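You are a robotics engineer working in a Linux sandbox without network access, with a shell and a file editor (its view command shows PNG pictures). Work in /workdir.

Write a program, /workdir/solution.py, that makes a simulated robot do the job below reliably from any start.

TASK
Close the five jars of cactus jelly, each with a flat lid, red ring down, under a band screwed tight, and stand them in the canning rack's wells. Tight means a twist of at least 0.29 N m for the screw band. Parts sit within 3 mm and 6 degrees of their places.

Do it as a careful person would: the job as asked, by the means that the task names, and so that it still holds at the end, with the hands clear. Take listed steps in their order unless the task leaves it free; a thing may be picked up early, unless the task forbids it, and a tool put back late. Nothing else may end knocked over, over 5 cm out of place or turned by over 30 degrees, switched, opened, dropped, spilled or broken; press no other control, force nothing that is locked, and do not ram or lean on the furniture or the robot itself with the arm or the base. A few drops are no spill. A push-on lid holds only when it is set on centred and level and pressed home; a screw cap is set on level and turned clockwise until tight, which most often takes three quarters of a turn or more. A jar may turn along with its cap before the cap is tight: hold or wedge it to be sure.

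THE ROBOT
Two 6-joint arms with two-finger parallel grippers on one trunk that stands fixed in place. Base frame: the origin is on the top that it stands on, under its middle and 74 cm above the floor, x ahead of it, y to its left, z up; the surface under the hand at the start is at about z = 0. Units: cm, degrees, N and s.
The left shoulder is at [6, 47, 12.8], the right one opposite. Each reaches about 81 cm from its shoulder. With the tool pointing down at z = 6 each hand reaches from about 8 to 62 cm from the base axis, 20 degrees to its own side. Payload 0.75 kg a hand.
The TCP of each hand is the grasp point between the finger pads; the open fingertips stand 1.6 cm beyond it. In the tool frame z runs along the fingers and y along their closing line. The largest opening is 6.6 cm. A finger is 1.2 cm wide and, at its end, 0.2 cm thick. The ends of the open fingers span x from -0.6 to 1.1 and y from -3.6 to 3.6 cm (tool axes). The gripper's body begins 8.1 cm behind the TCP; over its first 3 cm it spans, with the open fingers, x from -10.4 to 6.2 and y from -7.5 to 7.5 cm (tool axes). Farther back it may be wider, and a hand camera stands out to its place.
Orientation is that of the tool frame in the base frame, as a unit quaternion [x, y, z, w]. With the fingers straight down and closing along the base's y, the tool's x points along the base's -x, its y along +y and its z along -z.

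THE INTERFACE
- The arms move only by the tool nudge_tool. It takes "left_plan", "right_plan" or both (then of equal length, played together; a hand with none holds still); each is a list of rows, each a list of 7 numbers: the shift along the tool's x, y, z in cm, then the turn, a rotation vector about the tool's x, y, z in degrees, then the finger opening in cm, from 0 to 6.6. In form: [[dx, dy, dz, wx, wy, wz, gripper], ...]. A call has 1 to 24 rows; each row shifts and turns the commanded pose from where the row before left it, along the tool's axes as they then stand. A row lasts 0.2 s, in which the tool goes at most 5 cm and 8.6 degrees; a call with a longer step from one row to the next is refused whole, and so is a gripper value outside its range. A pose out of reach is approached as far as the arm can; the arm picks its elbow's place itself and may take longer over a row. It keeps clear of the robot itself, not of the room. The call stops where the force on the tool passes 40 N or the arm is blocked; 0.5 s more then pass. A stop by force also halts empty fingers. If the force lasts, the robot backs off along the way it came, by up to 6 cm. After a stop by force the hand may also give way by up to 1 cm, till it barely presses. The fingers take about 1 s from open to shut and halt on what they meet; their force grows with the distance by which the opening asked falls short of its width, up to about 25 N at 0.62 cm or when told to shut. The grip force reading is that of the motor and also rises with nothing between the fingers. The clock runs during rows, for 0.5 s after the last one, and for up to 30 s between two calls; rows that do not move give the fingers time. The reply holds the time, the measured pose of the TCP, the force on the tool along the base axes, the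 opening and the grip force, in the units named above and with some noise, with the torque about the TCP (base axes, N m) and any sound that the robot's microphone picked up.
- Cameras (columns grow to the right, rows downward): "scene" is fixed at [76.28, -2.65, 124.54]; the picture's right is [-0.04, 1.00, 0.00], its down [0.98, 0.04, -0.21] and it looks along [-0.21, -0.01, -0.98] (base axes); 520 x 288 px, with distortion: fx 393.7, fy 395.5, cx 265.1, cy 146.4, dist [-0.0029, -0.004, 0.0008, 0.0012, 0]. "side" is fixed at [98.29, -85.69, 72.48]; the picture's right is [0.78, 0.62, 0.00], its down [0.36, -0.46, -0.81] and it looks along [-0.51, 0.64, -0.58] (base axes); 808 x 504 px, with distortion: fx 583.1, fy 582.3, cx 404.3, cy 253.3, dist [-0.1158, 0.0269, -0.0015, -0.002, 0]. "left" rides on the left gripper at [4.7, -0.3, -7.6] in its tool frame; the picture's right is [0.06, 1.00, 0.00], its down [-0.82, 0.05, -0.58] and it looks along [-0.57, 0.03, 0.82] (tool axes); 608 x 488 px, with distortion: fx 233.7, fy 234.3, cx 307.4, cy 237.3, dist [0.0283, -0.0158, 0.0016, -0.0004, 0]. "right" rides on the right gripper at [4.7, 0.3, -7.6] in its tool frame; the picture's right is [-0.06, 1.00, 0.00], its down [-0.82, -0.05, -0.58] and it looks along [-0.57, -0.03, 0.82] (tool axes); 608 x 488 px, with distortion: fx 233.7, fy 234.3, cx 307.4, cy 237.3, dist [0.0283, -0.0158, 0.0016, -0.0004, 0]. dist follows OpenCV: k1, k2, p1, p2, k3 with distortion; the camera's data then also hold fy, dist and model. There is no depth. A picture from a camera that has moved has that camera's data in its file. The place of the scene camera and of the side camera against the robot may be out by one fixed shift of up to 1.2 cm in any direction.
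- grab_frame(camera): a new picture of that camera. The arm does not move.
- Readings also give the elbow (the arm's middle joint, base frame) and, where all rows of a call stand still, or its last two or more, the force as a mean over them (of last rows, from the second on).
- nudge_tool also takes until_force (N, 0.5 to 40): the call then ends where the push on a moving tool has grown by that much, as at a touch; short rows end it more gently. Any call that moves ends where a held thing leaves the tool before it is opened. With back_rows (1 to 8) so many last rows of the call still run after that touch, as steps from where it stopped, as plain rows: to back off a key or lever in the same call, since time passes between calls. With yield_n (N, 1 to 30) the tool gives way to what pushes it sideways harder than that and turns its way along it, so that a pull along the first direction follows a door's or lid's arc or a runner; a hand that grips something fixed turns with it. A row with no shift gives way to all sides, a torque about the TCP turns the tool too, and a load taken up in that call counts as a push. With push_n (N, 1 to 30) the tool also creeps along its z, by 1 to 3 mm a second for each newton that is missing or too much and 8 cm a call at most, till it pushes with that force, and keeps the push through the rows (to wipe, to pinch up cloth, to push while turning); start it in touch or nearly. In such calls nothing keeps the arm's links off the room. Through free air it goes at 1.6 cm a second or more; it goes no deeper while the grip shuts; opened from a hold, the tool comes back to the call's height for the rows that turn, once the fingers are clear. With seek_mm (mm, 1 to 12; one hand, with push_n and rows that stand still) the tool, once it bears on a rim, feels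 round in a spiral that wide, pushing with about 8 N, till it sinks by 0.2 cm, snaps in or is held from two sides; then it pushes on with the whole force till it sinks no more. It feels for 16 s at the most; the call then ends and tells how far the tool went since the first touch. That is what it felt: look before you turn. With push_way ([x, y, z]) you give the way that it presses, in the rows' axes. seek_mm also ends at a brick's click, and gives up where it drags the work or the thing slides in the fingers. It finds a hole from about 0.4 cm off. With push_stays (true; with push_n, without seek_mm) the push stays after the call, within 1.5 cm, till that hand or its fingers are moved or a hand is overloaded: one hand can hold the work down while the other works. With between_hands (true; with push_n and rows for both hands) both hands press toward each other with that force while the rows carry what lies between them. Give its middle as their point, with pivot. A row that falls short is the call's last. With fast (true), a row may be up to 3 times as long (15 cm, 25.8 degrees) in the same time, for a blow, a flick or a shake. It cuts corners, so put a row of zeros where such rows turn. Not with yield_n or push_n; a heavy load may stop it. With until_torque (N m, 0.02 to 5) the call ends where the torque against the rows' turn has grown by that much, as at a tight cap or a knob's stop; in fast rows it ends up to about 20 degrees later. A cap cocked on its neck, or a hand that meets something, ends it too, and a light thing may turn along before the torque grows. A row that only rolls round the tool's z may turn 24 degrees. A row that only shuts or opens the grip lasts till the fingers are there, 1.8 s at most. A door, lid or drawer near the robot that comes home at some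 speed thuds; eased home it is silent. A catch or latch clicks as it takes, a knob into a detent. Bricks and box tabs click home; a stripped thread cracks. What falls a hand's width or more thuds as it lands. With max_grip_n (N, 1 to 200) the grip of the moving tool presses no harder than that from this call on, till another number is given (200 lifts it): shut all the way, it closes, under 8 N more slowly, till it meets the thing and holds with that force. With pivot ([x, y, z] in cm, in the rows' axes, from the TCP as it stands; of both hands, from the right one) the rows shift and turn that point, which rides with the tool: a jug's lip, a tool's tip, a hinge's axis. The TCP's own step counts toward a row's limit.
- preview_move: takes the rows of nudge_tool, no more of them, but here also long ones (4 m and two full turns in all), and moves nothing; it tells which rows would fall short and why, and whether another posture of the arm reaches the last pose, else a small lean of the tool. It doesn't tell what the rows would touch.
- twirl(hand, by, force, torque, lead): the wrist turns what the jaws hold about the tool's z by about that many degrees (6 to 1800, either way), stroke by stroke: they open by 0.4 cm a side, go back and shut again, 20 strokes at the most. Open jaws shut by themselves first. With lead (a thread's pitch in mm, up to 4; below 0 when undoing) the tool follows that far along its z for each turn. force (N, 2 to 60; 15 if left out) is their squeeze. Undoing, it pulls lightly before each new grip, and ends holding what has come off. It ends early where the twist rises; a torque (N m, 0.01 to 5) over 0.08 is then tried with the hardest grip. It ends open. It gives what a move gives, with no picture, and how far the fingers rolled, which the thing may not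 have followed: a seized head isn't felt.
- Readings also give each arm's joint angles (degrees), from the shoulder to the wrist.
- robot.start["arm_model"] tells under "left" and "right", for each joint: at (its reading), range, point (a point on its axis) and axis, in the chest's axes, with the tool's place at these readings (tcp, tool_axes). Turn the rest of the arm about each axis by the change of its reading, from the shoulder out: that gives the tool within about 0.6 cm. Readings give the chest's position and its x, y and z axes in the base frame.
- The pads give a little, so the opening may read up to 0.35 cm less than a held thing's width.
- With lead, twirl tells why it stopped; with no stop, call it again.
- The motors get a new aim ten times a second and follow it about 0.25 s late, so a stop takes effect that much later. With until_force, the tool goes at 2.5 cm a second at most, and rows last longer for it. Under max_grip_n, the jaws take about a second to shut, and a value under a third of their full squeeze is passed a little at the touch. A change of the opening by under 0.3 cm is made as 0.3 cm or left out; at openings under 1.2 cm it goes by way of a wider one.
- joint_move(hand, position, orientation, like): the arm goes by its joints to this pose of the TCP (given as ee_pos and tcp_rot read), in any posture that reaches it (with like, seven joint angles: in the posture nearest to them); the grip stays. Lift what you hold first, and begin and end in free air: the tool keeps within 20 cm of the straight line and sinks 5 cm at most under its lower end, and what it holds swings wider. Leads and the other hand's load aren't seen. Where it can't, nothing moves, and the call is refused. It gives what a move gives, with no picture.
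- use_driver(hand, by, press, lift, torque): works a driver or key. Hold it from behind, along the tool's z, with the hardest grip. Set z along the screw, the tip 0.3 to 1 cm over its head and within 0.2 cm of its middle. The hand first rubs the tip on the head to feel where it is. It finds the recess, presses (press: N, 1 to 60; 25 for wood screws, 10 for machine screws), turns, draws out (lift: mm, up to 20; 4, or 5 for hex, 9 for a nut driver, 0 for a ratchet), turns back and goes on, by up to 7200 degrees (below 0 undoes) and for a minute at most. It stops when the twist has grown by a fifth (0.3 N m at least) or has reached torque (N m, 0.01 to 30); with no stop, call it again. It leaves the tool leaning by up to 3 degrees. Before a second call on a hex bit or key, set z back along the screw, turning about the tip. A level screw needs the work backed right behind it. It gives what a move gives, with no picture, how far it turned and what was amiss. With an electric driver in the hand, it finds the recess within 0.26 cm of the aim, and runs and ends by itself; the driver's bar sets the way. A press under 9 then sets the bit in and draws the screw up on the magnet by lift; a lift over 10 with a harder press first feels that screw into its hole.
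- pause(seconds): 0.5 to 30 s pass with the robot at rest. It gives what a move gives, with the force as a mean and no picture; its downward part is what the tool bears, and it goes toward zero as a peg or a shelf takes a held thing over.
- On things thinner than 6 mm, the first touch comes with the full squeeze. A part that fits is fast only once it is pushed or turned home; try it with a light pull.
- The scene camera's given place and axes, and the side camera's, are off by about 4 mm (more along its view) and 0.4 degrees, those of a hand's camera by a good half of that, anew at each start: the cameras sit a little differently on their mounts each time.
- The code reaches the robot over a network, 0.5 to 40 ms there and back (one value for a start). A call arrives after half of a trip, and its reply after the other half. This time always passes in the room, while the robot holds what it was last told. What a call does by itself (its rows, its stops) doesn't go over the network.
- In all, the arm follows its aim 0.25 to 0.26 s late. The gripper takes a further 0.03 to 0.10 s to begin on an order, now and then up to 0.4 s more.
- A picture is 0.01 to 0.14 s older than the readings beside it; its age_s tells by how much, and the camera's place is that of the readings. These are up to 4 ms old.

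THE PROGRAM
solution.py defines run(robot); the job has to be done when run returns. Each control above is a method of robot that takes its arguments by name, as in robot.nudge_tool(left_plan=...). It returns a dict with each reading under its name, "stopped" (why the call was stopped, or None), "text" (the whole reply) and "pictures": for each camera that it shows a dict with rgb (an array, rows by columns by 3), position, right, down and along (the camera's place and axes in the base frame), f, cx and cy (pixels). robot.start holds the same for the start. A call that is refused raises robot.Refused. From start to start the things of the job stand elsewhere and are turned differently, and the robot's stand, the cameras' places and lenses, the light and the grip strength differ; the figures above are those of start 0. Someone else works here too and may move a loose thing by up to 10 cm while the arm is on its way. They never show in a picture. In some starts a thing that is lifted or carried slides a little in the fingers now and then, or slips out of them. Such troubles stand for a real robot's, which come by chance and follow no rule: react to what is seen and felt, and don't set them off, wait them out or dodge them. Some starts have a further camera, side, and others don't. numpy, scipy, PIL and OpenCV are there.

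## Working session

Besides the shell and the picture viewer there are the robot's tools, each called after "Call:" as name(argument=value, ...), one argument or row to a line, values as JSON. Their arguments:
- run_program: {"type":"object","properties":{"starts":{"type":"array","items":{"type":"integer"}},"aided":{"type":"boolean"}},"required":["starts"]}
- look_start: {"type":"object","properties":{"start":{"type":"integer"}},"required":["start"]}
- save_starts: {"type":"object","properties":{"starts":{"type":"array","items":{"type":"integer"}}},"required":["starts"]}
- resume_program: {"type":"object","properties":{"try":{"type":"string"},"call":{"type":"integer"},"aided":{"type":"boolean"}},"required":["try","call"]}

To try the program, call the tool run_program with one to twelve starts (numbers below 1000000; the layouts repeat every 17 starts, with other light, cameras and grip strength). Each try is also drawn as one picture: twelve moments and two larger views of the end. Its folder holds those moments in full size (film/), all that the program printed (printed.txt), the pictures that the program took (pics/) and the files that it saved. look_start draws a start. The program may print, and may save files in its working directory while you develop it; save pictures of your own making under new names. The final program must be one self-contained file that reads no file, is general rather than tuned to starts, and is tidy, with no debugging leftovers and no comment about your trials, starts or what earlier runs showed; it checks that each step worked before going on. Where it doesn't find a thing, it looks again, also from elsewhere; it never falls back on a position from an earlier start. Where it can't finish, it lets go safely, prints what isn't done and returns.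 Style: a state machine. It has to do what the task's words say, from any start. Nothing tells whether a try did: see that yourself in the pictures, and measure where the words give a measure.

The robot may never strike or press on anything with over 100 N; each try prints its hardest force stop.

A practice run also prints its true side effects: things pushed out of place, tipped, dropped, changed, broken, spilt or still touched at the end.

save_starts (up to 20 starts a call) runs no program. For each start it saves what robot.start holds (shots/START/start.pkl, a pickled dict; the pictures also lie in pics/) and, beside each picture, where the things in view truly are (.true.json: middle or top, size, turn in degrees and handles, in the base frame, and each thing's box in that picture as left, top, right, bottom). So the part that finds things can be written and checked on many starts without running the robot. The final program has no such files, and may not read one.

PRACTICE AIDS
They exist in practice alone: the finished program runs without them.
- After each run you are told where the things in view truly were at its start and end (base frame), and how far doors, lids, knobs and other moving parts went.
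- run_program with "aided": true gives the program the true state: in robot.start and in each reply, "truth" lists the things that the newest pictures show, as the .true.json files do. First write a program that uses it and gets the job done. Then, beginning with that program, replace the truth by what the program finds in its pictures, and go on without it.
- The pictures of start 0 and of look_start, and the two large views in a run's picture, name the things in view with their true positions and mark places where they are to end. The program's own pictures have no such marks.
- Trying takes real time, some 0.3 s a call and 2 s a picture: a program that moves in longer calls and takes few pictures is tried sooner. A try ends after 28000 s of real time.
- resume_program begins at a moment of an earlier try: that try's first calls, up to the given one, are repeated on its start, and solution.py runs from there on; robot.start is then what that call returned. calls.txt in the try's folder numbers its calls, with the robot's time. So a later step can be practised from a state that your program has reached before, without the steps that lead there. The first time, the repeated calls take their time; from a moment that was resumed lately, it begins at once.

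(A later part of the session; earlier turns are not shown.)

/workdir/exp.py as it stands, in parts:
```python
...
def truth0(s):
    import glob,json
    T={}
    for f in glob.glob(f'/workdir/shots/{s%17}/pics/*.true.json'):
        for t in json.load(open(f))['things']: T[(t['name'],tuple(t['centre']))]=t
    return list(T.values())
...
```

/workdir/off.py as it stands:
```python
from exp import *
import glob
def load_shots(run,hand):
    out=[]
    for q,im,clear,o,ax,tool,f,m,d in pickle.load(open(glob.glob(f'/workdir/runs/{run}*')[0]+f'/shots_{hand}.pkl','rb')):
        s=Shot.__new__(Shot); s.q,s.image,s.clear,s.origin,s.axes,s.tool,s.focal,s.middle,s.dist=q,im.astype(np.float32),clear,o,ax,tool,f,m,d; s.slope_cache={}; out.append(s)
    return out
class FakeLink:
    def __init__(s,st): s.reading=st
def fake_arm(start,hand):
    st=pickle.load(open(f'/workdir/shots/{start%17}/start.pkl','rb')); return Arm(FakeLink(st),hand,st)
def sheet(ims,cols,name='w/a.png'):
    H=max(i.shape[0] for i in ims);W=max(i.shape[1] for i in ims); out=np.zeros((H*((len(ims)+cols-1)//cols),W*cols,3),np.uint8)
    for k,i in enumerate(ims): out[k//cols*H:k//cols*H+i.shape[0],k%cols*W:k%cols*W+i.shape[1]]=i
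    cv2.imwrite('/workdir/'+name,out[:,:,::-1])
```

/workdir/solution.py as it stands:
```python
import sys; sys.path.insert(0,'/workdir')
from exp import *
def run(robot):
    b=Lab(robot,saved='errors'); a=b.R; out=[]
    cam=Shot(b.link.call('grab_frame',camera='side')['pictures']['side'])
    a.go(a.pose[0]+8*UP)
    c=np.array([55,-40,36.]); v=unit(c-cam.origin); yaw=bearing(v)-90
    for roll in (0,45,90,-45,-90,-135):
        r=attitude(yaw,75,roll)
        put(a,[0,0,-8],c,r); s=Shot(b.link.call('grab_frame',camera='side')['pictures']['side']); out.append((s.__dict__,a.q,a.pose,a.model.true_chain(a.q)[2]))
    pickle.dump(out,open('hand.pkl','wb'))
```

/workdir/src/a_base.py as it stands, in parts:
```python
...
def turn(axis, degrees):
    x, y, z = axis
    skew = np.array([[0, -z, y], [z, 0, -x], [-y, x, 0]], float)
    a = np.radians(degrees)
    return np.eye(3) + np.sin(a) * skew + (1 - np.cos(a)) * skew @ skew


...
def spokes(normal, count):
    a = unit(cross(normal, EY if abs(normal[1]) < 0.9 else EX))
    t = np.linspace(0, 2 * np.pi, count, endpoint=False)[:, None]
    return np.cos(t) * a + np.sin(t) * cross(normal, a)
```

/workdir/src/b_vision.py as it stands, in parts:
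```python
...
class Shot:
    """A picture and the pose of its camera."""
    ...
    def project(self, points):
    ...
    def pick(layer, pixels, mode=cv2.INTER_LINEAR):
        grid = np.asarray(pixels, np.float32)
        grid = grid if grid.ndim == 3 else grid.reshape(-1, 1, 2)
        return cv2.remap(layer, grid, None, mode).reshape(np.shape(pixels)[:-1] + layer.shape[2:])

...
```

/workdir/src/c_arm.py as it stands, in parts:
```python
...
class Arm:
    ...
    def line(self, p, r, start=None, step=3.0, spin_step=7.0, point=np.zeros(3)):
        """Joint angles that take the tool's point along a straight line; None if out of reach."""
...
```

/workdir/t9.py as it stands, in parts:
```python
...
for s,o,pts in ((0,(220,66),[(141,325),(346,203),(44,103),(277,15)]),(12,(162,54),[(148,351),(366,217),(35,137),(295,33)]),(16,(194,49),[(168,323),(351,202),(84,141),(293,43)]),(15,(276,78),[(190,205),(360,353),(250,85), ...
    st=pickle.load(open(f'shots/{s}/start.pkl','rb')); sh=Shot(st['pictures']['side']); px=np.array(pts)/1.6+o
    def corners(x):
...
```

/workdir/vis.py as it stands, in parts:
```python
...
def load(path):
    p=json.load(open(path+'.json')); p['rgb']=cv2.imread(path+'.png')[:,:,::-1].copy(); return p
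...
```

Call:
run_program(
  starts=[0],
)

```text
start 0: the program crashed; ended at 17 s after 13 calls; force stops 0; side effects: none; picture: runs/044_start0/film.png
truly, at the start (base frame, cm): canning rack middle [45.5, -4.0, 1.9], turned 92.0 degrees; jelly jar middle [60.8, -47.2, 5.8], turned -63.0 degrees; flat lid middle [59.2, 17.0, 2.4], turned 89.0 degrees; jelly jar middle [55.9, -27.6, 5.8], turned 163.0 degrees; flat lid middle [59.3, 27.4, 2.4], turned 89.0 degrees; jelly jar middle [45.8, -31.3, 5.8], turned 0.0 degrees; flat lid middle [59.4, 37.8, 2.4], turned 89.0 degrees; jelly jar middle [32.1, -56.2, 3.4], turned 2.0 degrees; flat lid middle [59.5, 48.2, 2.4], turned 89.0 degrees; jelly jar middle [35.0, -34.8, 5.8], turned -8.0 degrees; flat lid middle [48.2, 22.3, 2.4], turned 89.0 degrees; screw band middle [37.2, 17.2, 1.8], turned 89.0 degrees; screw band middle [35.6, 28.2, 1.8], turned -80.0 degrees; screw band middle [37.4, 38.0, 1.8], turned 89.0 degrees; screw band middle [32.9, 51.1, 1.5], turned 91.0 degrees; screw band middle [48.4, 44.2, 1.8], turned 45.0 degrees
truly, at the end (base frame, cm): canning rack middle [45.5, -4.0, 1.9], turned 92.0 degrees; jelly jar middle [60.8, -47.2, 5.8], turned -63.0 degrees; flat lid middle [59.2, 17.0, 2.4], turned 89.0 degrees; jelly jar middle [55.9, -27.6, 5.8], turned 163.0 degrees; flat lid middle [59.3, 27.4, 2.4], turned 89.0 degrees; jelly jar middle [45.8, -31.3, 5.8], turned 0.0 degrees; flat lid middle [59.4, 37.8, 2.4], turned 89.0 degrees; jelly jar middle [32.1, -56.2, 3.4], turned 2.0 degrees; flat lid middle [59.5, 48.2, 2.4], turned 89.0 degrees; jelly jar middle [35.0, -34.8, 5.8], turned -8.0 degrees; flat lid middle [48.2, 22.3, 2.4], turned 89.0 degrees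; screw band middle [37.2, 17.2, 1.8], turned 89.0 degrees; screw band middle [35.6, 28.2, 1.8], turned -80.0 degrees; screw band middle [37.4, 38.0, 1.8], turned 89.0 degrees; screw band middle [32.9, 51.1, 1.5], turned 91.0 degrees; screw band middle [48.4, 44.2, 1.8], turned 45.0 degrees
Traceback (most recent call last):
  File "solution.py", line 10, in run
    put(a,[0,0,-8],c,r); s=Shot(b.link.call('grab_frame',camera='side')['pictures']['side']); out.append((s.__dict__,a.q,a.pose,a.model.true_chain(a.q)[2]))
    ~~~^^^^^^^^^^^^^^^^
  File "/workdir/exp.py", line 53, in put
    return a.go(np.array(c,float)-r@pt,r,point=np.array(pt,float),**k)
           ~~~~^^^^^^^^^^^^^^^^^^^^^^^^^^^^^^^^^^^^^^^^^^^^^^^^^^^^^^^
  File "/workdir/src/c_arm.py", line 223, in go
    raise Trouble(f"the {self.hand} hand does not reach {p.round()}")
lib.Trouble: the right hand does not reach [ 61. -35.  34.]
```

```bash
cd /workdir && cat > t12.py <<'E'
from off import *
ims=[]
B=[((-.1,.9),(3.3,3.6),(1.56,1.2)),((-2,2.35),(4,7.7),(-3.3,-6.5)),((-2.5,2.5),(-7.5,7.5),(-8.1,-11.1)),((-10.4,-6),(-2.2,2.2),(-8.1,-12)),((3.2,6.2),(-1.8,1.8),(-7.6,-11))]
for d,q,(p,r),pts in pickle.load(open(glob.glob('runs/044*')[0]+'/hand.pkl','rb')):
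    s=Shot.__new__(Shot); s.__dict__=d; c=s.project(p-10*r[:,2]).astype(int); Z=2
    im=cv2.resize(np.clip((s.image/255)**.55*255,0,255).astype(np.uint8),None,fx=Z,fy=Z,interpolation=cv2.INTER_CUBIC)
    for bx in B:
        V=np.array(list(itertools.product(*bx))); P=((s.project(p+V@r.T)+.5)*Z).astype(int)
        for i in range(8):
            for k in (1,2,4):
                if not i&k: cv2.line(im,tuple(P[i]),tuple(P[i|k]),(0,255,0),1)
    for x in pts[2:]: cv2.circle(im,tuple(((s.project(x)+.5)*Z).astype(int)),4,(255,0,0),-1)
    im=np.pad(im,((400,400),(400,400),(0,0))); ims.append(im[c[1]*Z+150:c[1]*Z+600,c[0]*Z+20:c[0]*Z+680])
sheet(ims,3)
E
python t12.py
```

```text
Traceback (most recent call last):
  File "/workdir/t12.py", line 4, in <module>
    for d,q,(p,r),pts in pickle.load(open(glob.glob('runs/044*')[0]+'/hand.pkl','rb')):
                                     ~~~~^^^^^^^^^^^^^^^^^^^^^^^^^^^^^^^^^^^^^^^^^^^^
FileNotFoundError: [Errno 2] No such file or directory: 'runs/044_start0/hand.pkl'
```

View /workdir/w/a.png

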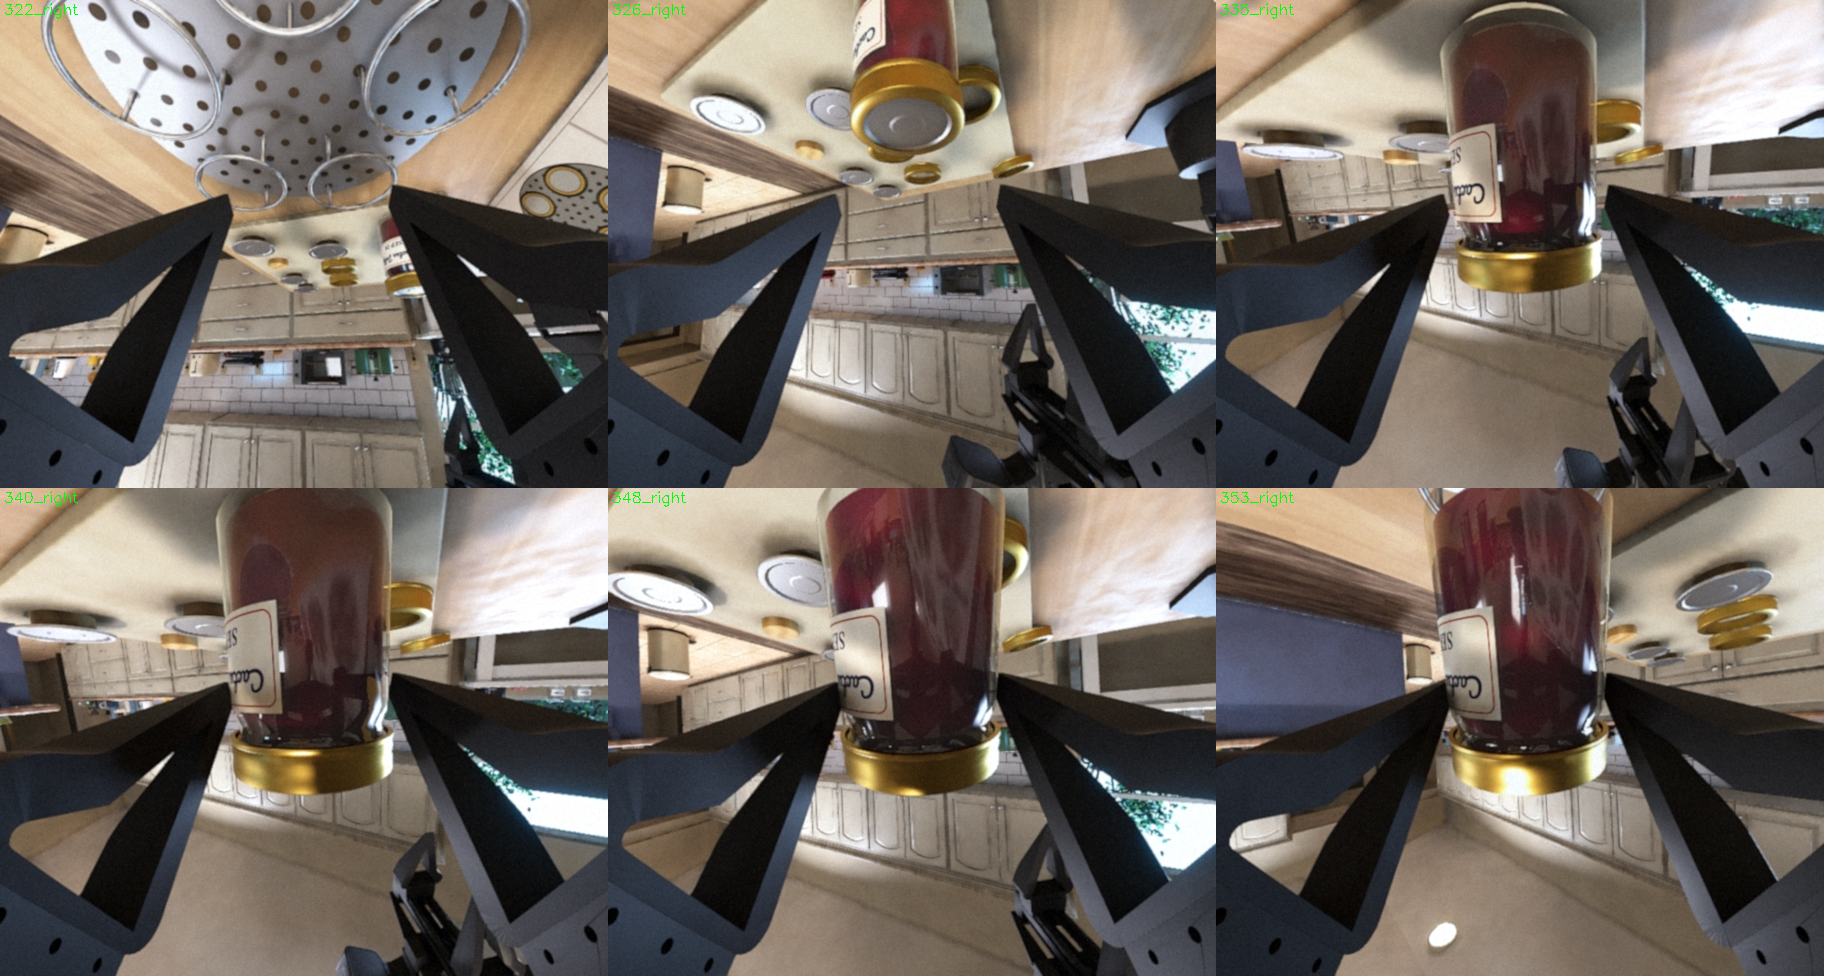

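```bash
cd /workdir && sed -i 's/(0,45,90,-45,-90,-135)/(0,45,90,-45,-90)/' solution.py; sed -i 's/runs\/044/runs\/045/' t12.py
```

```text
(no output)
```

Call:
run_program(
  starts=[0],
)

```text
start 0: the program ran to its end; ended at 17 s after 13 calls; force stops 0; side effects: none; picture: runs/045_start0/film.png
truly, at the start (base frame, cm): canning rack middle [45.5, -4.0, 1.9], turned 92.0 degrees; jelly jar middle [60.8, -47.2, 5.8], turned -63.0 degrees; flat lid middle [59.2, 17.0, 2.4], turned 89.0 degrees; jelly jar middle [55.9, -27.6, 5.8], turned 163.0 degrees; flat lid middle [59.3, 27.4, 2.4], turned 89.0 degrees; jelly jar middle [45.8, -31.3, 5.8], turned 0.0 degrees; flat lid middle [59.4, 37.8, 2.4], turned 89.0 degrees; jelly jar middle [32.1, -56.2, 3.4], turned 2.0 degrees; flat lid middle [59.5, 48.2, 2.4], turned 89.0 degrees; jelly jar middle [35.0, -34.8, 5.8], turned -8.0 degrees; flat lid middle [48.2, 22.3, 2.4], turned 89.0 degrees; screw band middle [37.2, 17.2, 1.8], turned 89.0 degrees; screw band middle [35.6, 28.2, 1.8], turned -80.0 degrees; screw band middle [37.4, 38.0, 1.8], turned 89.0 degrees; screw band middle [32.9, 51.1, 1.5], turned 91.0 degrees; screw band middle [48.4, 44.2, 1.8], turned 45.0 degrees
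truly, at the end (base frame, cm): canning rack middle [45.5, -4.0, 1.9], turned 92.0 degrees; jelly jar middle [60.8, -47.2, 5.8], turned -63.0 degrees; flat lid middle [59.2, 17.0, 2.4], turned 89.0 degrees; jelly jar middle [55.9, -27.6, 5.8], turned 163.0 degrees; flat lid middle [59.3, 27.4, 2.4], turned 89.0 degrees; jelly jar middle [45.8, -31.3, 5.8], turned 0.0 degrees; flat lid middle [59.4, 37.8, 2.4], turned 89.0 degrees; jelly jar middle [32.1, -56.2, 3.4], turned 2.0 degrees; flat lid middle [59.5, 48.2, 2.4], turned 89.0 degrees; jelly jar middle [35.0, -34.8, 5.8], turned -8.0 degrees; flat lid middle [48.2, 22.3, 2.4], turned 89.0 degrees; screw band middle [37.2, 17.2, 1.8], turned 89.0 degrees; screw band middle [35.6, 28.2, 1.8], turned -80.0 degrees; screw band middle [37.4, 38.0, 1.8], turned 89.0 degrees; screw band middle [32.9, 51.1, 1.5], turned 91.0 degrees; screw band middle [48.4, 44.2, 1.8], turned 45.0 degrees
```

```bash
cd /workdir && python t12.py
```

```text
(no output)
```

View /workdir/w/a.png

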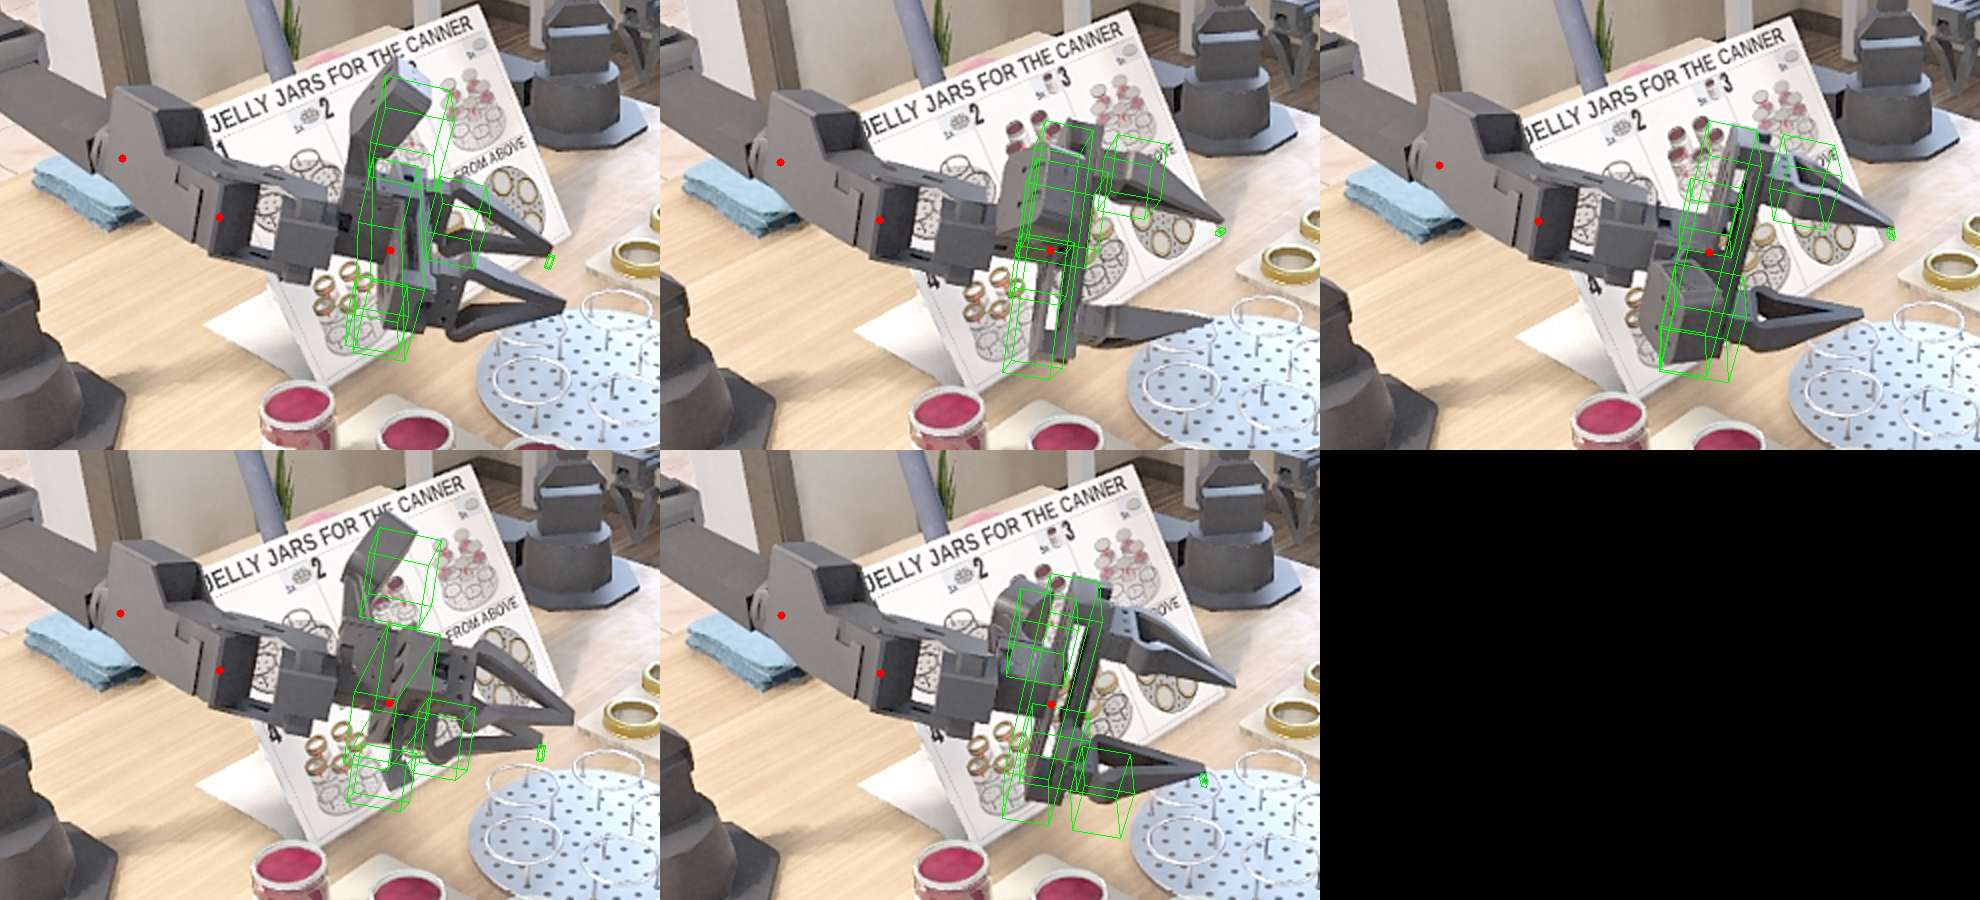

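```bash
cd /workdir && cat > t13.py <<'E'
from off import *
import sys
ims=[]
for s in map(int,sys.argv[1:]):
    st=pickle.load(open(f'shots/{s}/start.pkl','rb')); sh=Shot(st['pictures']['scene'])
    x,y=np.meshgrid(np.arange(8,80,.22),np.arange(-72,68,.22),indexing='ij')
    im=sh.pick(sh.image,sh.project(np.dstack([x,y,0*x+.5])),cv2.INTER_CUBIC); im=np.clip(im,0,255).astype(np.uint8)
    cv2.putText(im,str(s)+(' side' if 'side' in st['pictures'] else ''),(3,320),0,.6,(0,255,0),2); ims.append(im)
sheet(ims,3)
E
python t13.py $(seq 0 16)
```

```text
(no output)
```

View /workdir/w/a.png

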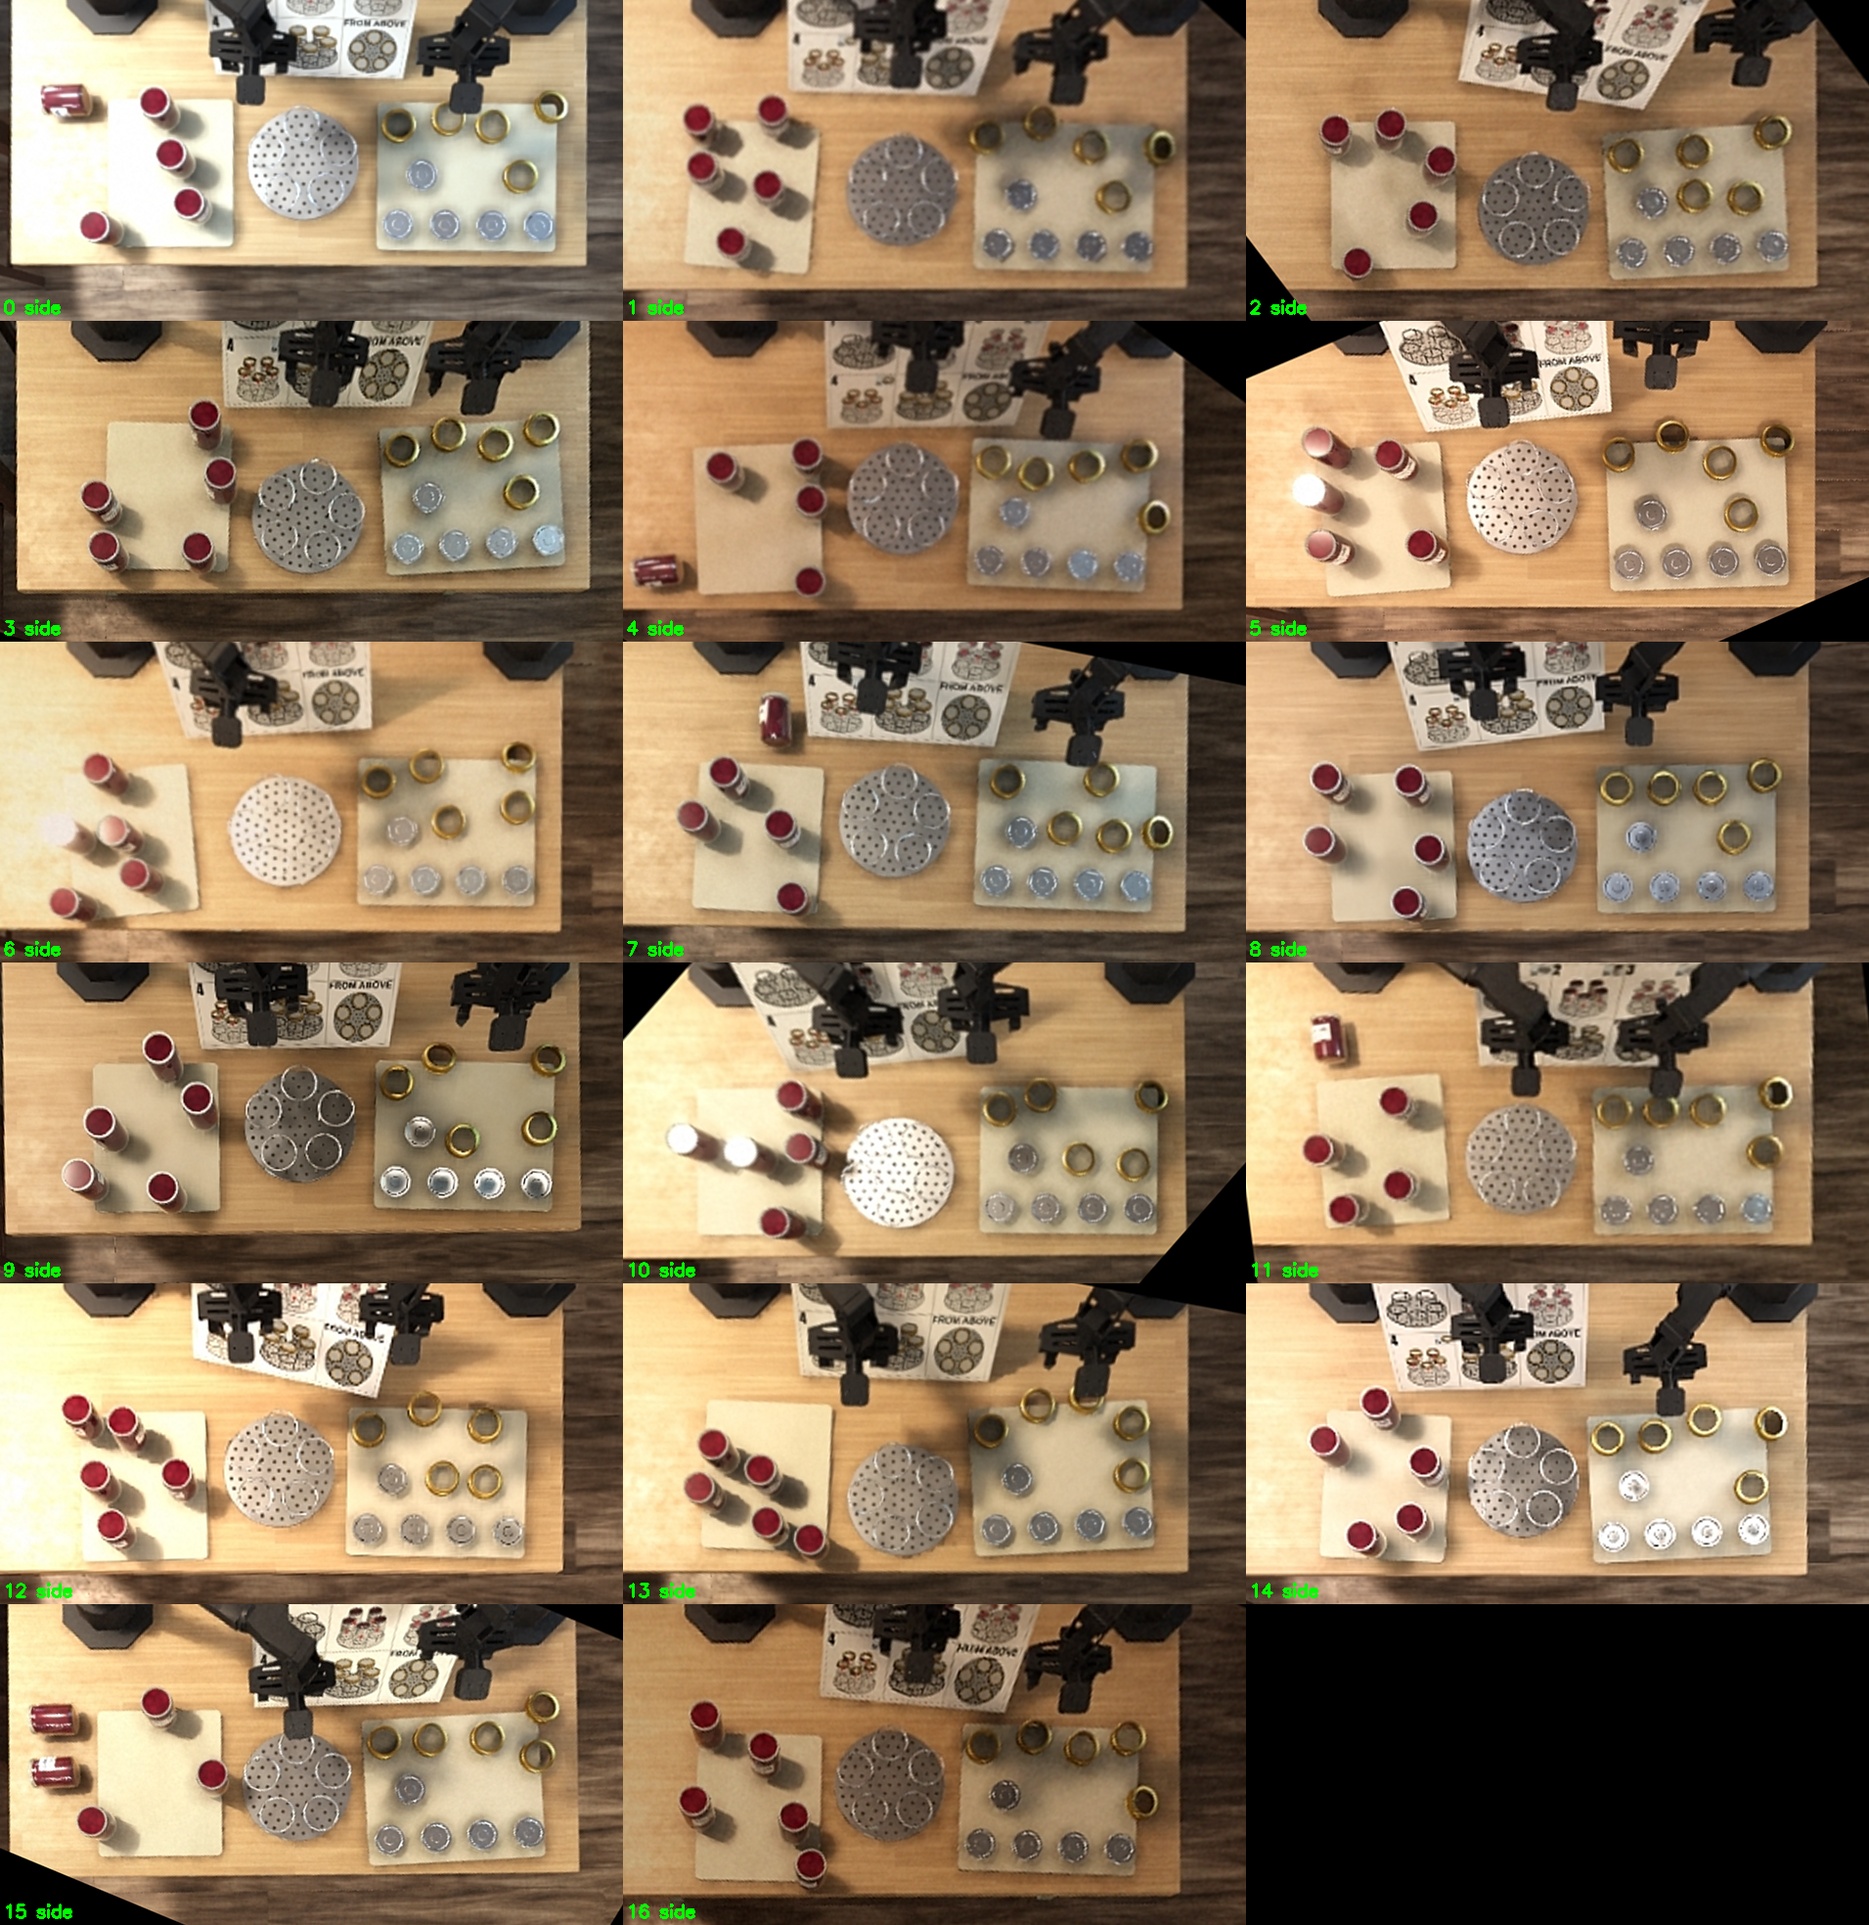

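```bash
cd /workdir && cat > src/e_room.py <<'E'


# ---------------------------------------------------------------- the fixtures

CARD_SIZE, CARD_LEAN = (30.4, 42.0), 28.0
MAT_SIZE, MAT_TOP = (32.8, 40.2), 1.0
BOARD_SIZE = (33.0, 27.6)
RACK_RADIUS, RACK_FLOOR = 12.3, 0.8
WELL_CIRCLE, WELL_RADIUS, WELL_HEIGHT = 8.35, 3.78, 3.65


class Spot:
    """Where a fixture stands and how it is turned."""

    def __init__(self, x, y, yaw=0.0, quality=0.0):
        self.origin, self.yaw, self.axes, self.quality = np.array([x, y, 0.0]), yaw, turn(UP, yaw), quality

    def world(self, points):
        return np.asarray(points, float) @ self.axes.T + self.origin

    def local(self, points):
        return (np.asarray(points, float) - self.origin) @ self.axes

    def shifted(self, by):
        return Spot(*(self.origin + by)[:2], self.yaw, self.quality)


def frame_outline(length, width):
    """Points round a rectangle and the outward way at each."""
    run = np.linspace(-0.46, 0.46, 16)[:, None]
    sides = [(sign * a * depth / 2 + run * b * breadth, sign * a + 0 * run)
             for a, b, depth, breadth in ((EX, EY, length, width), (EY, EX, width, length)) for sign in (1, -1)]
    return np.vstack([side[0] for side in sides]), np.vstack([side[1] for side in sides])


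def outline(name):
    if name == "rack":
        return RACK_RADIUS * spokes(UP, 48) + RACK_FLOOR * UP, spokes(UP, 48)
    if name == "card":
        points, outward = frame_outline(*CARD_SIZE)
        lean, low = turn(EY, 90 - CARD_LEAN), points[:, 0] > -0.15 * CARD_SIZE[0]
        return (points[low] - CARD_SIZE[0] / 2 * EX) @ lean.T, outward[low] @ lean.T
    points, outward = frame_outline(*(MAT_SIZE if name == "mat" else BOARD_SIZE))
    return points + MAT_TOP * UP, outward


def fit_outline(shot, name, middle, spans):
    """Finds a pale fixture on the wooden top, by the step in colour round it; spans are x, y and turn."""
    points, outward = outline(name)
    r, g, b = np.moveaxis(cv2.GaussianBlur(shot.image, (0, 0), 0.8), 2, 0)
    warmth = np.where((r + g + b > 130) & (shot.clear > 0), (r - b + 2 * (r - g)) / (r + g + b + 30), np.nan)
    best, spans = np.array(middle, float), np.array(spans, float)
    for step in (1.2, 0.4, 0.15):
        steps = np.array([step, step, 2.5 * step])
        xs, ys, yaws = (at + gap * np.arange(-(span // gap), span // gap + 1) for at, span, gap in zip(best, spans, steps))
        places, found = np.array(list(itertools.product(xs, ys, [0.0])))[:, None], []
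        for yaw in yaws:
            inner, outer = (shot.pick(warmth, shot.project(places + (points + side * (0.3 + step / 2) * outward) @ turn(UP, yaw).T))
                            for side in (-1, 1))
            score = np.mean(np.tanh(np.nan_to_num(outer - inner) / 0.05), 1)
            found.append((score.max(), *places[score.argmax(), 0, :2], yaw))
        quality, *best = max(found)
        spans = np.minimum(spans, 1.5 * steps)
    return Spot(*best, quality)
E
cat > t14.py <<'E'
from off import *
import sys,time
ims=[]; out={}
for s in range(17):
    st=pickle.load(open(f'shots/{s}/start.pkl','rb')); sh=Shot(st['pictures']['scene']); t=time.time()
    F=dict(card=fit_outline(sh,'card',(28,-5,0),(14,16,24)),mat=fit_outline(sh,'mat',(52,28,0),(14,14,15)),rack=fit_outline(sh,'rack',(50,-5,0),(20,20,0)),board=fit_outline(sh,'board',(52,-40,0),(14,14,15)))
    T=truth0(s); rk=[t for t in T if 'rack' in t['name']][0]; off=np.r_[rk['centre'][:2],0]-F['rack'].origin
    print(s,' '.join('%s %.1f %.1f %.0f q%.2f |'%(k,*(v.origin+off)[:2],v.yaw,v.quality) for k,v in F.items()),off[:2],'%.1fs'%(time.time()-t))
    out[s]={k:(*(v.origin+off)[:2],v.yaw) for k,v in F.items()}
    im=cv2.resize(sh.image.astype(np.uint8),None,fx=2,fy=2,interpolation=cv2.INTER_CUBIC)
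    for k,v in F.items():
        for p in sh.project(v.world(outline(k)[0])): cv2.circle(im,tuple((p*2+.5).astype(int)),1,(0,255,0),-1)
    ims.append(im[:460,80:1000])
pickle.dump(out,open('w/fix.pkl','wb'))
sheet([ims[i] for i in (0,4,5,6,10,11,12,16)],2)
E
python t14.py
```

```text
0 card 25.8 -2.5 -2 q0.91 | mat 48.4 32.6 -0 q0.92 | rack 45.5 -4.0 0 q0.98 | board 47.6 -33.6 -1 q0.70 | [ 0.7  -0.05] 0.2s
1 card 28.8 -14.4 -2 q0.96 | mat 52.3 26.5 -1 q0.86 | rack 51.0 -10.0 0 q0.95 | board 52.3 -43.5 -5 q0.72 | [ 0.05 -0.6 ] 0.1s
2 card 30.1 -5.2 -9 q0.83 | mat 53.9 27.3 3 q0.94 | rack 55.5 -9.0 0 q0.98 | board 52.6 -40.4 -1 q0.70 | [ 0.45 -1.35] 0.1s
3 card 26.8 -1.9 1 q0.97 | mat 47.5 32.6 2 q0.89 | rack 52.1 -4.1 0 q0.97 | board 47.5 -35.4 -1 q0.68 | [-0.55 -1.25] 0.1s
4 card 32.1 -4.4 1 q0.86 | mat 51.9 26.0 -3 q0.83 | rack 48.2 -8.7 0 q0.98 | board 52.9 -41.0 2 q0.62 | [0.2  0.55] 0.1s
5 card 31.6 -11.9 7 q1.00 | mat 52.8 28.4 2 q0.90 | rack 48.9 -11.1 0 q0.99 | board 53.4 -42.4 4 q0.60 | [ 1.05 -1.15] 0.1s
6 card 28.8 -9.6 2 q0.92 | mat 51.2 28.2 -0 q0.97 | rack 50.8 -7.8 0 q0.99 | board 53.2 -42.2 5 q0.64 | [0.25 0.  ] 0.1s
7 card 31.0 -9.9 -3 q0.99 | mat 52.4 26.7 -2 q0.88 | rack 49.3 -11.5 0 q0.98 | board 53.0 -41.9 -4 q0.80 | [ 0.75 -0.5 ] 0.1s
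8 card 30.8 -12.0 6 q0.87 | mat 52.8 26.8 1 q0.96 | rack 54.5 -9.8 0 q0.99 | board 54.5 -38.5 2 q0.75 | [0.5  0.25] 0.1s
9 card 27.0 -4.4 0 q1.00 | mat 46.9 33.8 -1 q0.92 | rack 44.7 -3.4 0 q0.94 | board 47.8 -35.0 1 q0.65 | [-0.1   1.35] 0.1s
10 card 29.3 -13.6 6 q0.54 | mat 51.8 28.1 -1 q0.92 | rack 54.2 -10.1 0 q0.99 | board 51.9 -41.0 -1 q0.48 | [-1.   -0.05] 0.1s
11 card 32.7 0.5 0 q0.63 | mat 53.9 25.1 1 q0.86 | rack 53.7 -10.9 0 q0.97 | board 51.9 -41.6 4 q0.89 | [ 1.45 -0.55] 0.1s
12 card 29.8 -8.0 -12 q0.96 | mat 53.6 25.9 -1 q0.98 | rack 50.8 -9.2 0 q0.97 | board 54.1 -39.8 1 q0.61 | [ 0.65 -0.1 ] 0.1s
13 card 29.5 -11.4 -2 q0.95 | mat 52.3 26.1 3 q0.94 | rack 57.1 -9.4 0 q0.96 | board 52.0 -40.0 -2 q0.75 | [ 0.55 -0.4 ] 0.1s
14 card 31.5 -16.2 1 q0.98 | mat 53.6 25.9 3 q0.90 | rack 52.3 -9.3 0 q0.94 | board 53.6 -39.9 -3 q0.81 | [0.05 0.65] 0.1s
15 card 29.8 6.2 2 q0.85 | mat 48.6 30.4 3 q0.93 | rack 47.9 -4.5 0 q0.94 | board 47.4 -35.8 1 q0.91 | [-0.9   0.65] 0.1s
16 card 29.9 -6.0 -5 q1.00 | mat 52.0 24.4 -2 q0.84 | rack 48.7 -11.3 0 q0.95 | board 53.6 -40.5 -4 q0.68 | [-0.25  1.15] 0.1s
```

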